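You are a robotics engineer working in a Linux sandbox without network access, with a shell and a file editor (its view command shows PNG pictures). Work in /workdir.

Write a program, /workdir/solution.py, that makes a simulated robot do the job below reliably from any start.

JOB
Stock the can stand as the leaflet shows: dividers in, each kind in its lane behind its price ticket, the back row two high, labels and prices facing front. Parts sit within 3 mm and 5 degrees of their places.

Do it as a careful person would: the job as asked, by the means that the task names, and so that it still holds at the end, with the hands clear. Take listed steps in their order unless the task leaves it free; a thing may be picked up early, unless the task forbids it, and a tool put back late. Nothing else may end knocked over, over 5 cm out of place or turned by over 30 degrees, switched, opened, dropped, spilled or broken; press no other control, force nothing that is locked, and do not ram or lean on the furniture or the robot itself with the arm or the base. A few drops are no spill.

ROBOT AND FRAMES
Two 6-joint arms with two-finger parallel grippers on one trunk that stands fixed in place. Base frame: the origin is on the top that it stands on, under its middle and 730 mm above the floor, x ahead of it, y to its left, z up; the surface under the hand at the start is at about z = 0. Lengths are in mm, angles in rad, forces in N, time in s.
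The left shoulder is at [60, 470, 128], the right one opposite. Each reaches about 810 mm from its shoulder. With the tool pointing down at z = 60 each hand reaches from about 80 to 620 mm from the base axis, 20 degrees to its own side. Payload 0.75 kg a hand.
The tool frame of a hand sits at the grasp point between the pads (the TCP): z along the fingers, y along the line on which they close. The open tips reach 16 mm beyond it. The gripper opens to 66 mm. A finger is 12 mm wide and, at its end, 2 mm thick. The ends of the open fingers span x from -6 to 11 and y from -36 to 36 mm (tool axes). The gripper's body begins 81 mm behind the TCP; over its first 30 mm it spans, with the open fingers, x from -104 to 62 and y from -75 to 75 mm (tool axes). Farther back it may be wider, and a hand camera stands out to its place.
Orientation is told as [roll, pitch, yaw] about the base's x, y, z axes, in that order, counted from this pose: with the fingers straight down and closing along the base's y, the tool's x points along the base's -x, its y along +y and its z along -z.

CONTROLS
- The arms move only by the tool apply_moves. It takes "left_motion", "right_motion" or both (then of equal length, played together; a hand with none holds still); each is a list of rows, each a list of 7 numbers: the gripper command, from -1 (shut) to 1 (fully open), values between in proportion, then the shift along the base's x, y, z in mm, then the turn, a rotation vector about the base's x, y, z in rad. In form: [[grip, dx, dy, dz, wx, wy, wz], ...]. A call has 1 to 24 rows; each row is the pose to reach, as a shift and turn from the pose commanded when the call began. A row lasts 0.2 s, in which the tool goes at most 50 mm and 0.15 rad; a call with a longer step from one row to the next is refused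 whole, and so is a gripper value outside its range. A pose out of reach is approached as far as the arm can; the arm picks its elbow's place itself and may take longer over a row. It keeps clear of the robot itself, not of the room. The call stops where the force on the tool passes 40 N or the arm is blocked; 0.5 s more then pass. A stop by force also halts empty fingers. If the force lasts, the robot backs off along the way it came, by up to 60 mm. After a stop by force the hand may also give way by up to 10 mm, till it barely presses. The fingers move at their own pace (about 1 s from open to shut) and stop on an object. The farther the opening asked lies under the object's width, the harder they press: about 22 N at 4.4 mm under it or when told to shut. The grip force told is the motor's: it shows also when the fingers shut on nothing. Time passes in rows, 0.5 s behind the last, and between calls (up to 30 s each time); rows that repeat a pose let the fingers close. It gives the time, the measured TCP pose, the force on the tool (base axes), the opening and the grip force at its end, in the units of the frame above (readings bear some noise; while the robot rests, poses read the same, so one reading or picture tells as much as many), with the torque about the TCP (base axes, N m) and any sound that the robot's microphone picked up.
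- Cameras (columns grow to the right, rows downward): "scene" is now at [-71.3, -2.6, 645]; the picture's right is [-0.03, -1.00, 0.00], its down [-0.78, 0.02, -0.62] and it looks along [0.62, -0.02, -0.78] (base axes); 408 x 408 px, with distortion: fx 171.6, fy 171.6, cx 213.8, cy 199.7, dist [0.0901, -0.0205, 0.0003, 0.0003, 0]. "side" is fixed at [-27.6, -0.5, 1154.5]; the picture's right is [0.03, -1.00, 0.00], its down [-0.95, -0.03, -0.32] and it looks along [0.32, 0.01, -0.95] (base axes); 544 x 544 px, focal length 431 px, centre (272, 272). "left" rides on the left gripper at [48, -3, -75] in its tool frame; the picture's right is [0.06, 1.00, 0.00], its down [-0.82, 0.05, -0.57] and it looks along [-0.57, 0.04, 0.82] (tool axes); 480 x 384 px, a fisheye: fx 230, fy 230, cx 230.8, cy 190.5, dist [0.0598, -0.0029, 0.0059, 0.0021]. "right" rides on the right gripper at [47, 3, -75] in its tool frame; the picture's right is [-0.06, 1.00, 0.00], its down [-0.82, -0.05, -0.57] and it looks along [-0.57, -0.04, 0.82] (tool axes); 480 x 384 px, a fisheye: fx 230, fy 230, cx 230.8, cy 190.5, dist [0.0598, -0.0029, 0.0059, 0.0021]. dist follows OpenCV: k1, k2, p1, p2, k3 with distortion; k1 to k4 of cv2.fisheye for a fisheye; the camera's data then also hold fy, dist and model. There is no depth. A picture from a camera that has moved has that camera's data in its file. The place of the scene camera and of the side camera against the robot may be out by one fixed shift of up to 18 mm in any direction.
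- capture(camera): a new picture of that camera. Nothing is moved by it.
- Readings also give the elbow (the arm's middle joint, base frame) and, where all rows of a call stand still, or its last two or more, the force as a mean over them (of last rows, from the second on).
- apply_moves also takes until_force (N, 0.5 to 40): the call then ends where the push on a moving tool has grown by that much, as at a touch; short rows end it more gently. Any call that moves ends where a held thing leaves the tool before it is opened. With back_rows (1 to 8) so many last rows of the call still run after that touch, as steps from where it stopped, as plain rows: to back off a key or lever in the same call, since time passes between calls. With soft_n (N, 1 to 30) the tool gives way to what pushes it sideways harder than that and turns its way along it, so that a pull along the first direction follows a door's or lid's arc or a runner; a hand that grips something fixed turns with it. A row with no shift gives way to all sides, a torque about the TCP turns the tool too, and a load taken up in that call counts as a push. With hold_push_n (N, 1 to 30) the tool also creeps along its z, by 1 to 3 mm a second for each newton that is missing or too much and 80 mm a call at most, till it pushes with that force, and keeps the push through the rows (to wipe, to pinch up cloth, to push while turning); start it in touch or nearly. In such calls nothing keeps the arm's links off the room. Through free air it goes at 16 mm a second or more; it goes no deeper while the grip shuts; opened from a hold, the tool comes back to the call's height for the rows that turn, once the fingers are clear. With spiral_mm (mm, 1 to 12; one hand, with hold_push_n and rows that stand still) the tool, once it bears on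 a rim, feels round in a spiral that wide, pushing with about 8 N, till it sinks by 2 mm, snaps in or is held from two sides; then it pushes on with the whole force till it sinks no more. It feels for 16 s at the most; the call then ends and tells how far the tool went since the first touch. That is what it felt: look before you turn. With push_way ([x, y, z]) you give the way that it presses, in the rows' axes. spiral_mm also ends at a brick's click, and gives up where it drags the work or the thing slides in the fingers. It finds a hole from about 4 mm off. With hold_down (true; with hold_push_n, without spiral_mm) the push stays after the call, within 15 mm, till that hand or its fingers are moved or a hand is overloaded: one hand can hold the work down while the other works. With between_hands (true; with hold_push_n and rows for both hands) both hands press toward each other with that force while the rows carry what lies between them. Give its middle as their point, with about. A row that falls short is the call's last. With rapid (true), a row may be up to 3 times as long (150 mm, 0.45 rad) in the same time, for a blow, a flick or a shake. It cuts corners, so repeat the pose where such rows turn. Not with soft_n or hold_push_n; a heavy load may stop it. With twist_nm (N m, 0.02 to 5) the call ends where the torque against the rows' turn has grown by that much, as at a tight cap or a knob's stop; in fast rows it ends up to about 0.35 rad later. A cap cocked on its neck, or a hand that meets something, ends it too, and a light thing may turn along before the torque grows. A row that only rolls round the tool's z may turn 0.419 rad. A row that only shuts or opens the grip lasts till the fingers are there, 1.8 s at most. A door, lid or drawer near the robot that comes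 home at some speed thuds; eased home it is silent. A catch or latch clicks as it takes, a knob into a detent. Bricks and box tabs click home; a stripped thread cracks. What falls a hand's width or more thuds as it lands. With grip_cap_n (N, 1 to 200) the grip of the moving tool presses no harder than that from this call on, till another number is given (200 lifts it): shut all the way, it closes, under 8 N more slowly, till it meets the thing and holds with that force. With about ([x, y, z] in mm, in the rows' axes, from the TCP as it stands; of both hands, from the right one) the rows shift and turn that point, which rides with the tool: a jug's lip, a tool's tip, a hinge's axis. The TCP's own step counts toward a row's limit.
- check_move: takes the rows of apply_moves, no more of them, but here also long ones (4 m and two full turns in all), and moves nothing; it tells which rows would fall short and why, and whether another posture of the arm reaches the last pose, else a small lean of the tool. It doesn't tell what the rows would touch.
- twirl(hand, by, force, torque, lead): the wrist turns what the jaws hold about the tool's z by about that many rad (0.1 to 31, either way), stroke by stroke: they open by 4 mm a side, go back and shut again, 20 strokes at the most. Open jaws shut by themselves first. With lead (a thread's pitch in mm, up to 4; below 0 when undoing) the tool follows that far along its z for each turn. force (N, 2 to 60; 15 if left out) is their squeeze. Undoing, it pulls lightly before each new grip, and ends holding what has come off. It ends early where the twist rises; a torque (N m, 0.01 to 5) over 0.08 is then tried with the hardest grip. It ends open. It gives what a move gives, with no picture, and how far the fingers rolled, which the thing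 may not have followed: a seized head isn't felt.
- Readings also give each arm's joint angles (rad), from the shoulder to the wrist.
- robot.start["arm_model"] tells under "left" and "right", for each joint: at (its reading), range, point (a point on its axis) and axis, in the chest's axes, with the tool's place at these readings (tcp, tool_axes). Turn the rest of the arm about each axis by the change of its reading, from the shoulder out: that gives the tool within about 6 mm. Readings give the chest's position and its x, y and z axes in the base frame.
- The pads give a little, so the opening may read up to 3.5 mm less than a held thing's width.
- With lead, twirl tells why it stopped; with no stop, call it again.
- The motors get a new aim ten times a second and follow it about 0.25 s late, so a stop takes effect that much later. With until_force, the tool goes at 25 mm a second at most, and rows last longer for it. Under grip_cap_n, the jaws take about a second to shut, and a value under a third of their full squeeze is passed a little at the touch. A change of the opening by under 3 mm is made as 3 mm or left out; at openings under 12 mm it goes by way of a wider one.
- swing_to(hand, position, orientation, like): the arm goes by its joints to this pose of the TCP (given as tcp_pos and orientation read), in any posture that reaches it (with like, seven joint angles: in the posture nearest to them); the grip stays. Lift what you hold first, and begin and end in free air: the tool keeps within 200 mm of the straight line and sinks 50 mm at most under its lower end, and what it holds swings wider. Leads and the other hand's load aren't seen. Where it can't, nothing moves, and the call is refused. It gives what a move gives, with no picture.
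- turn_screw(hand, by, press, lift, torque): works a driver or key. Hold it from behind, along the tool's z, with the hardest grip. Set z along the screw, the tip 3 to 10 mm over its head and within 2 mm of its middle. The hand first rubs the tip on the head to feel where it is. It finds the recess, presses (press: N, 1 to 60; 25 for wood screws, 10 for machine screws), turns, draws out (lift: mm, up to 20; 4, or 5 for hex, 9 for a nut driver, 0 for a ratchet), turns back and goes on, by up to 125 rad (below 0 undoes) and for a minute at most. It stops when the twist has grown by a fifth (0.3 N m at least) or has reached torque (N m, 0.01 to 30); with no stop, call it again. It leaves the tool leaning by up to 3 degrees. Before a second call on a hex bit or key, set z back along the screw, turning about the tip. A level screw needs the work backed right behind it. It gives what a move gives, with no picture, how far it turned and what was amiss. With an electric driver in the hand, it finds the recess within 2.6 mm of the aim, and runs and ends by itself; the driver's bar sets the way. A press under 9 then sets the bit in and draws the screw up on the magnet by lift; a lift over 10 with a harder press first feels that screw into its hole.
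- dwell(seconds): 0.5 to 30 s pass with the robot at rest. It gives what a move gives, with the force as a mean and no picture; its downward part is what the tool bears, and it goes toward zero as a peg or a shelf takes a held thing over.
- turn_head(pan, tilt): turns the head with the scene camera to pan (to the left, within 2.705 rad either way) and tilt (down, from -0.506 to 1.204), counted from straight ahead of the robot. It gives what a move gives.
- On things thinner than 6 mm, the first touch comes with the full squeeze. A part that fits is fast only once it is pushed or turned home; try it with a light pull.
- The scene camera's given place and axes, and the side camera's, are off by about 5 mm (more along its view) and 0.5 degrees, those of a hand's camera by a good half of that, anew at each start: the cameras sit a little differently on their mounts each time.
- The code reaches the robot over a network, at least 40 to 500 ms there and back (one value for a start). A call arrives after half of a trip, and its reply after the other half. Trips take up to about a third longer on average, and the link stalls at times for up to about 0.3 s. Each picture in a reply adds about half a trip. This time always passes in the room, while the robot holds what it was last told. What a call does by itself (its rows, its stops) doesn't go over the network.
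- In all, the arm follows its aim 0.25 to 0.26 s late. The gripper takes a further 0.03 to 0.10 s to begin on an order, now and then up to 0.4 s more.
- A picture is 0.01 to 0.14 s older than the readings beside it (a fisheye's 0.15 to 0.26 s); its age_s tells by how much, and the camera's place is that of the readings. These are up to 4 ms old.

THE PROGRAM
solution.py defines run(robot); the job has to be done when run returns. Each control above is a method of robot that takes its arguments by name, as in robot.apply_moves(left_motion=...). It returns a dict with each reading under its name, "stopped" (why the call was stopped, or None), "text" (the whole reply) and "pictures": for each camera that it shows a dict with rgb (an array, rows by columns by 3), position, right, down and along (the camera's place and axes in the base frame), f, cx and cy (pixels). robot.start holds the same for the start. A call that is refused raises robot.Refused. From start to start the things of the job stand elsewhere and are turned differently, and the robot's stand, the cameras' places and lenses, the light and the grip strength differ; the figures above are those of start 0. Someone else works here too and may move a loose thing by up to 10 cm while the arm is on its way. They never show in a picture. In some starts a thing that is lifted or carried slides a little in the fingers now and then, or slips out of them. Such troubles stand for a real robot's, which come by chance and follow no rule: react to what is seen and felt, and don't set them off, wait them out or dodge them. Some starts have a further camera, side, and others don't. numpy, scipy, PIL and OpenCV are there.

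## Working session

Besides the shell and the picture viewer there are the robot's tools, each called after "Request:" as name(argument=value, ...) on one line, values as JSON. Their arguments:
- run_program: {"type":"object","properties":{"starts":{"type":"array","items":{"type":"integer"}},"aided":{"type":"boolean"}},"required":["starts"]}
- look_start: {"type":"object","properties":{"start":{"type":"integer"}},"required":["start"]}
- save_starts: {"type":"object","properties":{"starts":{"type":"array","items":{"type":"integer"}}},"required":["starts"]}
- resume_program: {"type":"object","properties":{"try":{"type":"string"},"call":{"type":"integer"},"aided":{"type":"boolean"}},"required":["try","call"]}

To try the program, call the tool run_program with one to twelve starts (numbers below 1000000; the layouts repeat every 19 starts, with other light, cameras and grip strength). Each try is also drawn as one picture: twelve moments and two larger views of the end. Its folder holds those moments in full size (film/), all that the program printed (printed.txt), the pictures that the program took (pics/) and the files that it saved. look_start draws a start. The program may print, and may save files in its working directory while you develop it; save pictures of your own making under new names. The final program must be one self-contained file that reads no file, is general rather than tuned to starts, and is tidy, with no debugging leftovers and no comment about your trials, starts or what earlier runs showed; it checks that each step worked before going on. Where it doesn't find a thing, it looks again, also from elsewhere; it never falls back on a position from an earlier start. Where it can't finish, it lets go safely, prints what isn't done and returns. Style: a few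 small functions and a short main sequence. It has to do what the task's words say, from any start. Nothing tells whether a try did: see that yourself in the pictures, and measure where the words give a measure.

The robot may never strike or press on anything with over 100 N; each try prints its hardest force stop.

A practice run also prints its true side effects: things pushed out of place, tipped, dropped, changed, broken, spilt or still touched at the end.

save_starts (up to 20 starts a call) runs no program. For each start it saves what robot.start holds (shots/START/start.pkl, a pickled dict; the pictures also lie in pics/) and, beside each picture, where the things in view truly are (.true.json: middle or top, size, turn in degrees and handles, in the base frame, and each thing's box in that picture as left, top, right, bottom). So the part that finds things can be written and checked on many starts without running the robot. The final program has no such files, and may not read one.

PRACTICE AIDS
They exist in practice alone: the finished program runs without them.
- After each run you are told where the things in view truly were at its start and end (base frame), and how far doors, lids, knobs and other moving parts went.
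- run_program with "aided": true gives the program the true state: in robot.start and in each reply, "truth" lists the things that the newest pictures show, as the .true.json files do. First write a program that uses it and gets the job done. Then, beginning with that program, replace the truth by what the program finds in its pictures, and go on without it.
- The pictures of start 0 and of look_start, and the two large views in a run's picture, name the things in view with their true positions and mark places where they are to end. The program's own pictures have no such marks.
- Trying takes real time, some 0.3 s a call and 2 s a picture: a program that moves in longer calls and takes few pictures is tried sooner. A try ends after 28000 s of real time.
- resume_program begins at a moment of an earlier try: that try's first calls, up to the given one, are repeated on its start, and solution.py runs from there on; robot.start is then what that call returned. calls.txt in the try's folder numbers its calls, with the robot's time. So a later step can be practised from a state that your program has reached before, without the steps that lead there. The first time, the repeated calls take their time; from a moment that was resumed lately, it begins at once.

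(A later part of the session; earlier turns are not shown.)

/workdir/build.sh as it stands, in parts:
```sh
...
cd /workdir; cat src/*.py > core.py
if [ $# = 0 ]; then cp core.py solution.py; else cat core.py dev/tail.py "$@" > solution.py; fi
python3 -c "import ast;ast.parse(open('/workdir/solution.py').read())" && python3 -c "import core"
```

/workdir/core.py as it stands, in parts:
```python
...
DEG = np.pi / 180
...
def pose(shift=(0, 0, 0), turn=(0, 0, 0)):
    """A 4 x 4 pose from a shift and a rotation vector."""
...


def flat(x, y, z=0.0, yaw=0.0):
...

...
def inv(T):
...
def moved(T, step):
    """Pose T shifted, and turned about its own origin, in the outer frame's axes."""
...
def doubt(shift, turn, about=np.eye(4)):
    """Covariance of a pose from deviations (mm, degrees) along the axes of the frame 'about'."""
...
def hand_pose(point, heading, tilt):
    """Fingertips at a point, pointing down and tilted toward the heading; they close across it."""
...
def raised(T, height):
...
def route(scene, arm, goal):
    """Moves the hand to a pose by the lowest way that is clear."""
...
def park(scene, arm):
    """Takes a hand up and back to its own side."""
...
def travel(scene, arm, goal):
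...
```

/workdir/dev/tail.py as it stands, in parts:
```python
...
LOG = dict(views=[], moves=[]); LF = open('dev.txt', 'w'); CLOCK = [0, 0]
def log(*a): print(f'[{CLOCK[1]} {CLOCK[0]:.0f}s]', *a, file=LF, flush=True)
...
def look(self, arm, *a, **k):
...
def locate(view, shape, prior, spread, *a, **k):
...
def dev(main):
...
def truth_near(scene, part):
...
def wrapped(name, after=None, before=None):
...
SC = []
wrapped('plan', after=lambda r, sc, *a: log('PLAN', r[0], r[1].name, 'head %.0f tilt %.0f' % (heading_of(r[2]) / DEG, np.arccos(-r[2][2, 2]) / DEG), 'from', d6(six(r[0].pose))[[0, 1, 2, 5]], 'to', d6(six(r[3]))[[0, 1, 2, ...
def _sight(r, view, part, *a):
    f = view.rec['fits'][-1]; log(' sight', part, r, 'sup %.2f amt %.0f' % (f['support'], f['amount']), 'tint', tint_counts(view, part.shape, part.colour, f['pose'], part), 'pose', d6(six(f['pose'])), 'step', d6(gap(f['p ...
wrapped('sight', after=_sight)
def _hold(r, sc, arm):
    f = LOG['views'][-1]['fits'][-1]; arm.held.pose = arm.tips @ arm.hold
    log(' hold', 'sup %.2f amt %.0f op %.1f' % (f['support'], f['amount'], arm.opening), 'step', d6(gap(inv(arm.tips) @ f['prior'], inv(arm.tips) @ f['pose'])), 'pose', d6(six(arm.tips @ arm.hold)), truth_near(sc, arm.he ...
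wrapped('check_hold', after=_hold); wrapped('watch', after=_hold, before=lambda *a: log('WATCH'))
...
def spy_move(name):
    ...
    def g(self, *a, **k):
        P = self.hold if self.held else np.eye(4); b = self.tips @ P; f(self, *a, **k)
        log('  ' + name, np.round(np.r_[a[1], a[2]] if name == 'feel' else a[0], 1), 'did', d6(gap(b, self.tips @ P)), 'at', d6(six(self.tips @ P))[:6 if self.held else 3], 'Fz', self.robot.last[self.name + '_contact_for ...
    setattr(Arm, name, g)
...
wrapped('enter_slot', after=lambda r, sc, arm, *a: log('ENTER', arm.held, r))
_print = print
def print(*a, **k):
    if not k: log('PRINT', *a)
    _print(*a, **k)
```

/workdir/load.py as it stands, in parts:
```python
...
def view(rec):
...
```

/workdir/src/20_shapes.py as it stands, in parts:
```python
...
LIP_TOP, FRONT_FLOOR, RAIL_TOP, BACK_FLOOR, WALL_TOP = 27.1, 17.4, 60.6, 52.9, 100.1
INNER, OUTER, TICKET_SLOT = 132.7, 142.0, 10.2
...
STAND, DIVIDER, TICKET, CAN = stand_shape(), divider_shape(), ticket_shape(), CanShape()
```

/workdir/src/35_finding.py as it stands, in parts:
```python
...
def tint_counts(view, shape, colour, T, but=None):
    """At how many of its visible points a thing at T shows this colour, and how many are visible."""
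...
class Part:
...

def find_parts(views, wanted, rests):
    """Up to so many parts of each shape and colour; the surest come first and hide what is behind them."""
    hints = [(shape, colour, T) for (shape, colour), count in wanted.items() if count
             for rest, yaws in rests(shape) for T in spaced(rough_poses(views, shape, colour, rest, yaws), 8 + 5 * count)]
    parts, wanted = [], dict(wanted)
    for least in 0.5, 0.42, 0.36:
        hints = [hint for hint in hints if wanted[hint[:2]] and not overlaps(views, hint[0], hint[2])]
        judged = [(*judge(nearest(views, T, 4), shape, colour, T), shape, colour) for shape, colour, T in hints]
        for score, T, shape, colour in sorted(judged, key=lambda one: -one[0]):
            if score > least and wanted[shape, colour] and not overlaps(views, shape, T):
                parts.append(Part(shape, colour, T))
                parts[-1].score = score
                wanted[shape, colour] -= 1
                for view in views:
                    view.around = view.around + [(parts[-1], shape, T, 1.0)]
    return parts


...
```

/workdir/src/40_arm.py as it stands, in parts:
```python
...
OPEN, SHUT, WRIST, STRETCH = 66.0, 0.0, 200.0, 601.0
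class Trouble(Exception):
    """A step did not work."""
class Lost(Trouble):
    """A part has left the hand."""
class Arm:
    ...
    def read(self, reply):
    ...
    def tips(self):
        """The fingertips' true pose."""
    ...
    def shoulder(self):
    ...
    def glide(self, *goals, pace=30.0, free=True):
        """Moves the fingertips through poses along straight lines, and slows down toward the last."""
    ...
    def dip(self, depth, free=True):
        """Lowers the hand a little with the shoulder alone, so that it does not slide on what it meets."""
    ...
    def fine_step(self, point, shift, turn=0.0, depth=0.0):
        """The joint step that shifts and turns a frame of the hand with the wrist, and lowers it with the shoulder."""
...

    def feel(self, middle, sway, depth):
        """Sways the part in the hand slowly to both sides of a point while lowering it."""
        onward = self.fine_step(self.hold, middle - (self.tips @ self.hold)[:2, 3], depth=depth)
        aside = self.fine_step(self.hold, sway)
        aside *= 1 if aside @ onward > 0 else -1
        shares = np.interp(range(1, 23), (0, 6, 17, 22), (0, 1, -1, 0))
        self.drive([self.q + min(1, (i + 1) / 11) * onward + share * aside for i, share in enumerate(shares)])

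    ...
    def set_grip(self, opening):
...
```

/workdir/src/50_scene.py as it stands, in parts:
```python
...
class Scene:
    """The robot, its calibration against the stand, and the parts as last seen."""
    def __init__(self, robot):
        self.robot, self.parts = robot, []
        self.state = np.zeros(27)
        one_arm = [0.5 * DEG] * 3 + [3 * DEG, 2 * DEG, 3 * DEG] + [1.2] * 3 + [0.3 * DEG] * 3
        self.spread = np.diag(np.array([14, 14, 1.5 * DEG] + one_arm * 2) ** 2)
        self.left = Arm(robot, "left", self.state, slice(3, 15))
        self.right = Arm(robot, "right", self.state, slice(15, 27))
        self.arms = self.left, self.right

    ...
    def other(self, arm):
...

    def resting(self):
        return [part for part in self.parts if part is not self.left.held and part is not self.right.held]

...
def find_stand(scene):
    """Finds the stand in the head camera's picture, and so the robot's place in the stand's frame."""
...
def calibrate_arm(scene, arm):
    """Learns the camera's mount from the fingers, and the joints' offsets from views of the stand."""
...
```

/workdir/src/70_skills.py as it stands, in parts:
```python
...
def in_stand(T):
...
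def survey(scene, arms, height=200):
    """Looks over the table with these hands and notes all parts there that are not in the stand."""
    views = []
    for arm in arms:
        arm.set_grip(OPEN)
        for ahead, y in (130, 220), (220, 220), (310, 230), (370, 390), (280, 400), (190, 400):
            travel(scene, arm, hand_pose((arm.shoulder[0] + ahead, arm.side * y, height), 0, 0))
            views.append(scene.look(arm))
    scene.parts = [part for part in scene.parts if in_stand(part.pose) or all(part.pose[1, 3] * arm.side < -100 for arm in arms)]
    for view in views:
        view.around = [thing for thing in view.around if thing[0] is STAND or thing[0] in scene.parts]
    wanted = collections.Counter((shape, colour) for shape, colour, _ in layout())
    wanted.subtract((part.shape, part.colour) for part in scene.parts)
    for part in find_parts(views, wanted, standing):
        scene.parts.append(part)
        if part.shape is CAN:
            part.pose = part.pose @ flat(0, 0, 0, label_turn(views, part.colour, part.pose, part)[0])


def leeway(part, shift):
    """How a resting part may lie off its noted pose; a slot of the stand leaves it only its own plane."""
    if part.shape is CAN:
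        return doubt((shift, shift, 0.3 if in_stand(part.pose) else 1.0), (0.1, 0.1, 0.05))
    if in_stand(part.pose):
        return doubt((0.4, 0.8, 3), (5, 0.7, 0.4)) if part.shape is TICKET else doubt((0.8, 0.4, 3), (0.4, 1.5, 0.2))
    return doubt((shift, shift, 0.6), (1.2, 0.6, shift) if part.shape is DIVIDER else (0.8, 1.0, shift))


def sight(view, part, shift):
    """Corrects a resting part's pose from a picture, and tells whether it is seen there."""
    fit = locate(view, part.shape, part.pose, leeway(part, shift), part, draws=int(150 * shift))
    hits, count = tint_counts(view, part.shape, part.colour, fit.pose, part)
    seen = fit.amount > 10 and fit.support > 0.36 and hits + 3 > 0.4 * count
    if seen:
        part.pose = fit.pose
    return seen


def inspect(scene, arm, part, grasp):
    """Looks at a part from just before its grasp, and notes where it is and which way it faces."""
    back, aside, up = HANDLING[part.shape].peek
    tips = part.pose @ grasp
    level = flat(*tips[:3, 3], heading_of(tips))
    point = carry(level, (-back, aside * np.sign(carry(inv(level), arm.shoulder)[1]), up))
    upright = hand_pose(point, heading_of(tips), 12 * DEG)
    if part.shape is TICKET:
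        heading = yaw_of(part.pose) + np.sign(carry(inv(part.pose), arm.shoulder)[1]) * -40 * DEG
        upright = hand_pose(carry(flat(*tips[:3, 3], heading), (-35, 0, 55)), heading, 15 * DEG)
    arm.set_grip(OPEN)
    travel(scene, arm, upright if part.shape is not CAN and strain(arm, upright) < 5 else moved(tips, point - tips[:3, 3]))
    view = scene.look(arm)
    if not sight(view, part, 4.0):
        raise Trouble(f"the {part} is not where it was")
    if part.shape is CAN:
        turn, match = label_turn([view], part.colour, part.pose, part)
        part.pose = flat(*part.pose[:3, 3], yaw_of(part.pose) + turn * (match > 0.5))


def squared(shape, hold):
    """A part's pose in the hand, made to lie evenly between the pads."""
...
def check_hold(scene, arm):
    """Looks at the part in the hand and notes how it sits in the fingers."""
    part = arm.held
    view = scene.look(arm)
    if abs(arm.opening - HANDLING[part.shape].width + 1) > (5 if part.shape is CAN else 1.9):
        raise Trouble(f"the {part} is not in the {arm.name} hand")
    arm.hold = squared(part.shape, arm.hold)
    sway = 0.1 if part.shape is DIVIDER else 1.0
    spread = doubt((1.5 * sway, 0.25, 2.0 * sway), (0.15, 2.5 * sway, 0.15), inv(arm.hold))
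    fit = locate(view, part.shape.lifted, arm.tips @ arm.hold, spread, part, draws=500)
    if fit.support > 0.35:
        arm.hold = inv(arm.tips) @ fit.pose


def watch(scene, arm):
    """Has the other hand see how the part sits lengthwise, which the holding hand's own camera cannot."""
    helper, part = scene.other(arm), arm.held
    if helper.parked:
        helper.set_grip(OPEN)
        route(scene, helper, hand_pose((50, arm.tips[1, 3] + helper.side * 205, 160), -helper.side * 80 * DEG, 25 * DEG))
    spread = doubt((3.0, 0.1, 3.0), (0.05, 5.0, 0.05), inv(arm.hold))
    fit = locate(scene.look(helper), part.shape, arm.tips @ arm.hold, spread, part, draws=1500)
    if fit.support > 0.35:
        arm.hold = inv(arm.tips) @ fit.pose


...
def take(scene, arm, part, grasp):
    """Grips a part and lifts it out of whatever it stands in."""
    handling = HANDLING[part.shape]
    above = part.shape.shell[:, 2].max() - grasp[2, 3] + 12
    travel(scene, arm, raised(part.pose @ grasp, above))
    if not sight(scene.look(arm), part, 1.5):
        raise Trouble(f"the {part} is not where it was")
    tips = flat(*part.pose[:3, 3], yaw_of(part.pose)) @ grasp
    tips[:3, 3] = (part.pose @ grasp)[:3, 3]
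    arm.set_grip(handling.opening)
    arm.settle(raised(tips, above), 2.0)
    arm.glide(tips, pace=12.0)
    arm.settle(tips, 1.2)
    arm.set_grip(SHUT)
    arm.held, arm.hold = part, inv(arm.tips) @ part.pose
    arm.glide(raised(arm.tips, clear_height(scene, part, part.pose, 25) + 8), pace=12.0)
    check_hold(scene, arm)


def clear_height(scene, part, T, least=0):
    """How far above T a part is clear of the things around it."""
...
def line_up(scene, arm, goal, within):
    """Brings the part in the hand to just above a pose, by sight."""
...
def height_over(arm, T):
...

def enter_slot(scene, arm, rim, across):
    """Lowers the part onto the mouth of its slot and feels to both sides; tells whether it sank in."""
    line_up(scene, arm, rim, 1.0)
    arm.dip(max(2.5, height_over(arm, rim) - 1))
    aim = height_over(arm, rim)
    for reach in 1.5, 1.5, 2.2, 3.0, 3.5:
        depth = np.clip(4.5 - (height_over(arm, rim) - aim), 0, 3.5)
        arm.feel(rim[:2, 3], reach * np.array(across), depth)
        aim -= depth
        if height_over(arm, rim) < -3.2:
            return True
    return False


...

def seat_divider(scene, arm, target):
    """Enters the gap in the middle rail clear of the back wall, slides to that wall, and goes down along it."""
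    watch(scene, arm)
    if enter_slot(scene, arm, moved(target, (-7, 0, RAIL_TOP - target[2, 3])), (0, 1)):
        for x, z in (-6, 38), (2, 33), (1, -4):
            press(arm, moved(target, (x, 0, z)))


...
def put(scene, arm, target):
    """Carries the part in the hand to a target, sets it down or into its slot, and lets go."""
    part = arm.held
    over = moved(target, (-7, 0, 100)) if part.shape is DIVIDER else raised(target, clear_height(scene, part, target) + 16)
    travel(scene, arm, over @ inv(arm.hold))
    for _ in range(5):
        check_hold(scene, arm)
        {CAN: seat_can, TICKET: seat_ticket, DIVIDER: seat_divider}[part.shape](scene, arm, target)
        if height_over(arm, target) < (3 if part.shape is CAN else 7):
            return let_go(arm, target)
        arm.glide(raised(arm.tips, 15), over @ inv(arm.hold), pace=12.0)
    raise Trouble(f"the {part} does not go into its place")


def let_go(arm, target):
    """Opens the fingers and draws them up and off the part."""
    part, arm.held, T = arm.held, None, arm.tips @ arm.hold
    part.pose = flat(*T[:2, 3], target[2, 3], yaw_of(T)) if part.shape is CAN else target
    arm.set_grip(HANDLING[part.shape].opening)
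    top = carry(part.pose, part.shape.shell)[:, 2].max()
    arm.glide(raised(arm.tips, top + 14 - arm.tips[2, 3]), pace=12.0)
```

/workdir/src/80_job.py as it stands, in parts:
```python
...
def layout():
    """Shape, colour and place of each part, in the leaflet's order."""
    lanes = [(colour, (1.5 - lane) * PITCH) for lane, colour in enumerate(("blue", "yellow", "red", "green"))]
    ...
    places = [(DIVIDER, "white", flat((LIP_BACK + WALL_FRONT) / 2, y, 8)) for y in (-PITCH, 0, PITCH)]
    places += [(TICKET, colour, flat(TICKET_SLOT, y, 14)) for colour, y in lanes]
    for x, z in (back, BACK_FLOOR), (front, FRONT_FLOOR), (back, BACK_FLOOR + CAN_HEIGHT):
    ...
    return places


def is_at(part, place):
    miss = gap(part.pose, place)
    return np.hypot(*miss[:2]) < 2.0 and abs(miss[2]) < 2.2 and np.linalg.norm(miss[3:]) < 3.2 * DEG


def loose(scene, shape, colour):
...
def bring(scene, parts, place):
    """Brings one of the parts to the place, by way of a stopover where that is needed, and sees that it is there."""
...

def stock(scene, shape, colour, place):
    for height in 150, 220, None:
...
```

View /workdir/v/a.png

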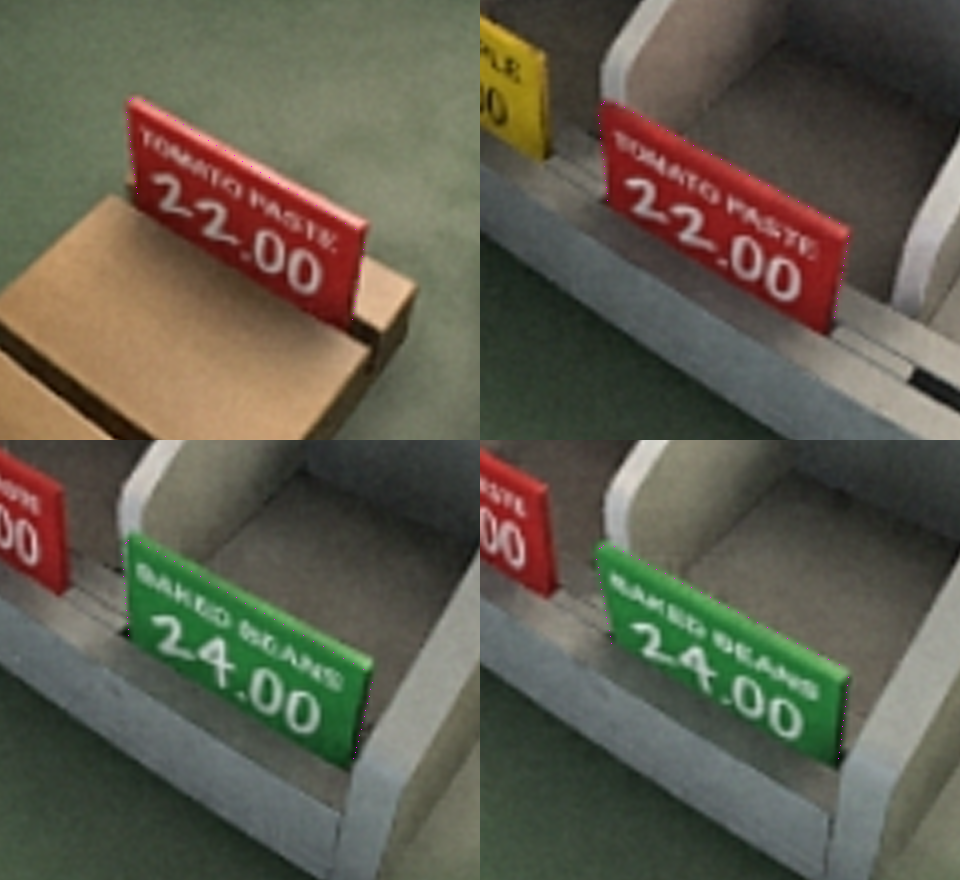

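```bash
cd /workdir && python3 - <<'EOF'
def sub(f, a, b):
    s = open(f).read(); assert s.count(a) == 1, (f, a, s.count(a)); open(f, 'w').write(s.replace(a, b))
f = 'src/35_finding.py'
sub(f, '''def find_parts(views, wanted, rests):
    """Up to so many parts of each shape and colour; the surest come first and hide what is behind them."""
    hints = [(shape, colour, T) for (shape, colour), count in wanted.items() if count
             for rest''', '''def find_parts(views, wanted, rests, hints):
    """Up to so many parts of each shape and colour; the surest come first and hide what is behind them."""
    hints = hints + [(shape, colour, T) for (shape, colour), count in wanted.items() if count
                     for rest''')
f = 'src/40_arm.py'
sub(f, '''    def feel(self, middle, sway, depth):
        """Sways the part in the hand slowly to both sides of a point while lowering it."""
        onward = self.fine_step(self.hold, middle - (self.tips @ self.hold)[:2, 3], depth=depth)
''', '''    def feel(self, shift, sway, depth):
        """Sways the part in the hand slowly to both sides while shifting and lowering it."""
        onward = self.fine_step(self.hold, shift, depth=depth)
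''')
f = 'src/70_skills.py'
sub(f, '''        for ahead, y in (130, 220), (220, 220), (310, 230), (370, 390), (280, 400), (190, 400):
            travel(scene, arm, hand_pose((arm.shoulder[0] + ahead, arm.side * y, height), 0, 0))
            views.append(scene.look(arm))
    scene.parts = [part for part in scene.parts if in_stand(part.pose) or all(part.pose[1, 3] * arm.side < -100 for arm in arms)]
''', '''        for ahead, y in (50, 220), (130, 220), (220, 220), (310, 230), (370, 390), (280, 400), (190, 400), (110, 390):
            travel(scene, arm, hand_pose((arm.shoulder[0] + ahead, arm.side * y, height), 0, 0))
            views.append(scene.look(arm))
    hints = [(part.shape, part.colour, part.pose) for part in scene.parts + scene.missing] + layout()
    scene.parts = [part for part in scene.parts if in_stand(part.pose) or all(part.pose[1, 3] * arm.side < -100 for arm in arms)]
''')
sub(f, 'find_parts(views, wanted, standing)', 'find_parts(views, wanted, standing, hints)')
sub(f, '''    if part.shape is CAN:
        return doubt((shift, shift, 0.3 if''', '''    if part.shape is CAN:
        return doubt((shift, shift, 0.3 if''')
sub(f, '''    return doubt((shift, shift, 0.6), (1.2, 0.6, shift) if part.shape is DIVIDER else (0.8, 1.0, shift))


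def sight(view, part, shift):
    """Corrects a resting part's pose from a picture, and tells whether it is seen there."""
    fit = locate(view, part.shape, part.pose, leeway(part, shift), part, draws=int(150 * shift))
    hits, count = tint_counts(view, part.shape, part.colour, fit.pose, part)
    seen = fit.amount > 10 and fit.support > 0.36 and hits + 3 > 0.4 * count
    if seen:
        part.pose = fit.pose
    return seen
''', '''    turn = min(shift, 6.0)
    return doubt((shift, shift, 0.6), (1.2, 0.6, turn) if part.shape is DIVIDER else (0.8, 1.5, turn))


def sight(scene, view, part, shift):
    """Corrects a resting part's pose from a picture, and forgets the part if it is not there."""
    fit = relocate(view, part.shape, part.pose, leeway(part, shift), leeway(part, 9.0), part)
    hits, count = tint_counts(view, part.shape, part.colour, fit.pose, part)
    if fit.amount < 10 or fit.support < 0.36 or hits + 3 < 0.4 * count:
        scene.forget(part)
        raise Trouble(f"the {part} is not where it was")
    part.pose = fit.pose
''')
sub(f, '''    if not sight(view, part, 4.0):
        raise Trouble(f"the {part} is not where it was")
''', '''    sight(scene, view, part, 4.0)
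''')
sub(f, '''    if not sight(scene.look(arm), part, 1.5):
        raise Trouble(f"the {part} is not where it was")
''', '''    sight(scene, scene.look(arm), part, 1.5)
''')
sub(f, '''        raise Trouble(f"the {part} is not in the {arm.name} hand")
    arm.hold = squared(part.shape, arm.hold)
    sway = 0.1 if part.shape is DIVIDER else 1.0
    spread = doubt((1.5 * sway, 0.25, 2.0 * sway), (0.15, 2.5 * sway, 0.15), inv(arm.hold))
    fit = locate(view, part.shape.lifted, arm.tips @ arm.hold, spread, part, draws=500)
    if fit.support > 0.35:
        arm.hold = inv(arm.tips) @ fit.pose
''', '''        raise Lost(f"the {part} is not in the {arm.name} hand")
    arm.hold = squared(part.shape, arm.hold)
    fit_hold(view, arm, 0.2 if part.shape is DIVIDER else 1.8)


def fit_hold(view, arm, slide):
    """Notes where a picture shows the held part, which can slide and turn only along the pads."""
    near, wide = (doubt((far, 0.2, far), (0.1, min(1.5 * far, 8), 0.1), inv(arm.hold)) for far in (slide, 9.0))
    fit = relocate(view, arm.held.shape.lifted, arm.tips @ arm.hold, near, wide, arm.held)
    if fit.support > 0.35:
        arm.hold = inv(arm.tips) @ fit.pose
''')
sub(f, '''    helper, part = scene.other(arm), arm.held
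''', '''    helper = scene.other(arm)
''')
sub(f, '''    spread = doubt((3.0, 0.1, 3.0), (0.05, 5.0, 0.05), inv(arm.hold))
    fit = locate(scene.look(helper), part.shape, arm.tips @ arm.hold, spread, part, draws=1500)
    if fit.support > 0.35:
        arm.hold = inv(arm.tips) @ fit.pose
''', '''    fit_hold(scene.look(helper), arm, 3.0)
''')
s = open(f).read()
a = s.index('def enter_slot'); b = s.index('def seat_divider')
s = s[:a] + '''def work_down(arm, goal, sways):
    """Shifts the part in the hand over a pose and sways it down to that height; tells whether it got there."""
    aim, shift = height_over(arm, goal), (goal - arm.tips @ arm.hold)[:2, 3]
    for sway in sways:
        depth = np.clip(4.5 - (height_over(arm, goal) - aim), 0, 3.5)
        arm.feel(shift, sway, depth)
        aim, shift = aim - depth, (0, 0)
        if height_over(arm, goal) < 0:
            return True
    return False


def enter_slot(scene, arm, rim, across):
    """Lowers the part onto the mouth of its slot and feels to both sides; tells whether it sank in."""
    line_up(scene, arm, rim, 1.0)
    arm.dip(max(2.5, height_over(arm, rim) - 1))
    return work_down(arm, raised(rim, -3.2), np.outer((1.5, 1.5, 2.2, 3.0, 3.5), across))


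def seat_ticket(scene, arm, target):
    """Enters the slot with the nearer corner first, and works the ticket down along the slot's nearer end."""
    near = np.sign(arm.shoulder[1])
    corner = pose((0, 25 * near, 0))
    tipped = target @ corner @ pose(turn=(-7 * DEG * near, 0, 0)) @ inv(corner)
    if enter_slot(scene, arm, moved(tipped, (0, -3 * near, LIP_TOP - target[2, 3])), (1, 0)):
        work_down(arm, moved(target, (0, 2 * near, 6)), np.outer((1.0, 1.0, 1.5, 2.0, 2.5), (0, 1)))


''' + s[b:]
a = s.index('    travel(scene, arm, over @ inv(arm.hold))\n    for _ in range(5):'); b = s.index('def let_go')
s = s[:a] + '''    for _ in range(5):
        try:
            route(scene, arm, over @ inv(arm.hold))
            check_hold(scene, arm)
            {CAN: seat_can, TICKET: seat_ticket, DIVIDER: seat_divider}[part.shape](scene, arm, target)
            if height_over(arm, target) < (3 if part.shape is CAN else 7):
                break
        except Lost:
            raise
        except Trouble as trouble:
            print(trouble)
        arm.glide(raised(arm.tips, clear_height(scene, part, arm.tips @ arm.hold, 15)), pace=12.0)
    else:
        raise Trouble(f"the {part} does not go into its place")
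    let_go(arm, target)


''' + s[b:]
open(f, 'w').write(s)
f = 'src/50_scene.py'
sub(f, 'self.robot, self.parts = robot, []', 'self.robot, self.parts, self.missing = robot, [], []')
sub(f, '''    def resting(self):''', '''    def forget(self, part):
        self.parts.remove(part)
        self.missing.append(part)

    def resting(self):''')
f = 'src/80_job.py'
sub(f, 'flat(TICKET_SLOT, y, 14)', 'flat(TICKET_SLOT, y, 13.3)')
sub(f, 'abs(miss[2]) < 2.2', 'miss[2] > -2.5')
s = open(f).read()
s = s[:s.index('def stock')] + '''def withdraw(scene):
    """Frees both hands after a mishap and takes them up."""
    for arm in scene.arms:
        if arm.held:
            scene.forget(arm.held)
            arm.held = None
        if not arm.parked:
            arm.set_grip(max(arm.grip, min(OPEN, arm.opening + 10)))
            arm.glide(raised(arm.tips, np.clip(170 - arm.tips[2, 3], 10, 70)), pace=12.0)


def stock(scene, shape, colour, place):
    for height in 170, 220, 150, None:
        try:
            if not loose(scene, shape, colour):
                raise Trouble(f"no {colour} {shape.name} was found")
            return bring(scene, loose(scene, shape, colour), place)
        except Trouble as trouble:
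            print(trouble)
            withdraw(scene)
            if not height:
                raise
            survey(scene, scene.arms, height)
'''
open(f, 'w').write(s)
f = 'dev/tail.py'
sub(f, '''def _sight(r, view, part, *a):
    f = view.rec['fits'][-1]; log(' sight', part, r, 'sup''', '''_relocate = relocate
def relocate(view, *a):
    f = _relocate(view, *a); fs = view.rec['fits']
    if fs[-1]['pose'] is not f.pose: fs[-2:] = fs[-1], fs[-2]
    elif len(fs) > 1 and fs[-2]['prior'] is fs[-1]['prior']: log(' WIDE fit wins over %.2f' % fs[-2]['support'])
    return f
_sight0 = sight
def sight(sc, view, part, *a):
    ok = False
    try: _sight0(sc, view, part, *a); ok = True
    finally: _sight(ok, view, part)
def _sight(r, view, part, *a):
    f = view.rec['fits'][-1]; log(' sight', part, r, 'sup''')
sub(f, "wrapped('sight', after=_sight)\n", "")
sub(f, "f = LOG['views'][-1]['fits'][-1]; arm.held.pose = arm.tips @ arm.hold\n", "f = LOG['views'][-1]['fits'][-1]\n")
sub(f, "truth_near(sc, arm.held))", "truth_near(sc, Part(arm.held.shape, '', arm.tips @ arm.hold)))")
sub(f, "np.round(np.r_[a[1], a[2]] if", "np.round(np.r_[a[0], a[1], a[2]] if")
sub(f, "_print = print", "wrapped('work_down', after=lambda r, arm, *a: log('WORK', r))\n_print = print")
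EOF
cat > dev/m2.py <<'EOF'
FIRST, LAST = 0, 19
def main(robot):
    scene = Scene(robot); SC.append(scene); find_stand(scene)
    for arm in scene.arms: calibrate_arm(scene, arm)
    survey(scene, scene.arms)
    try:
        fails = 0
        for shape, colour, place in layout()[FIRST:LAST]:
            log('=====', colour, shape.name)
            try: stock(scene, shape, colour, place)
            except Trouble as t:
                log('TROUBLE', t); fails += 1
                if fails == 2: break
        for arm in scene.arms: park(scene, arm)
    finally:
        LOG['state'] = scene.state; LOG['parts'] = [(p.shape.name, p.colour, p.pose, p.placed) for p in scene.parts]
run = dev(main)
EOF
sed -i 's/^    _print(\*a, \*\*k)$/    if k: _print(*a, **k)/' dev/tail.py
./build.sh dev/m2.py; grep -n "find_parts\|^from\|^import" t5.py t9.py | head
```

```text
t5.py:1:from load import *
t5.py:2:import time,sys
t5.py:3:from multiprocessing import Pool
t5.py:9:    t=time.time(); parts=find_parts(vs,wanted,standing)
t9.py:2:from load import *
t9.py:3:import types,time,sys
```

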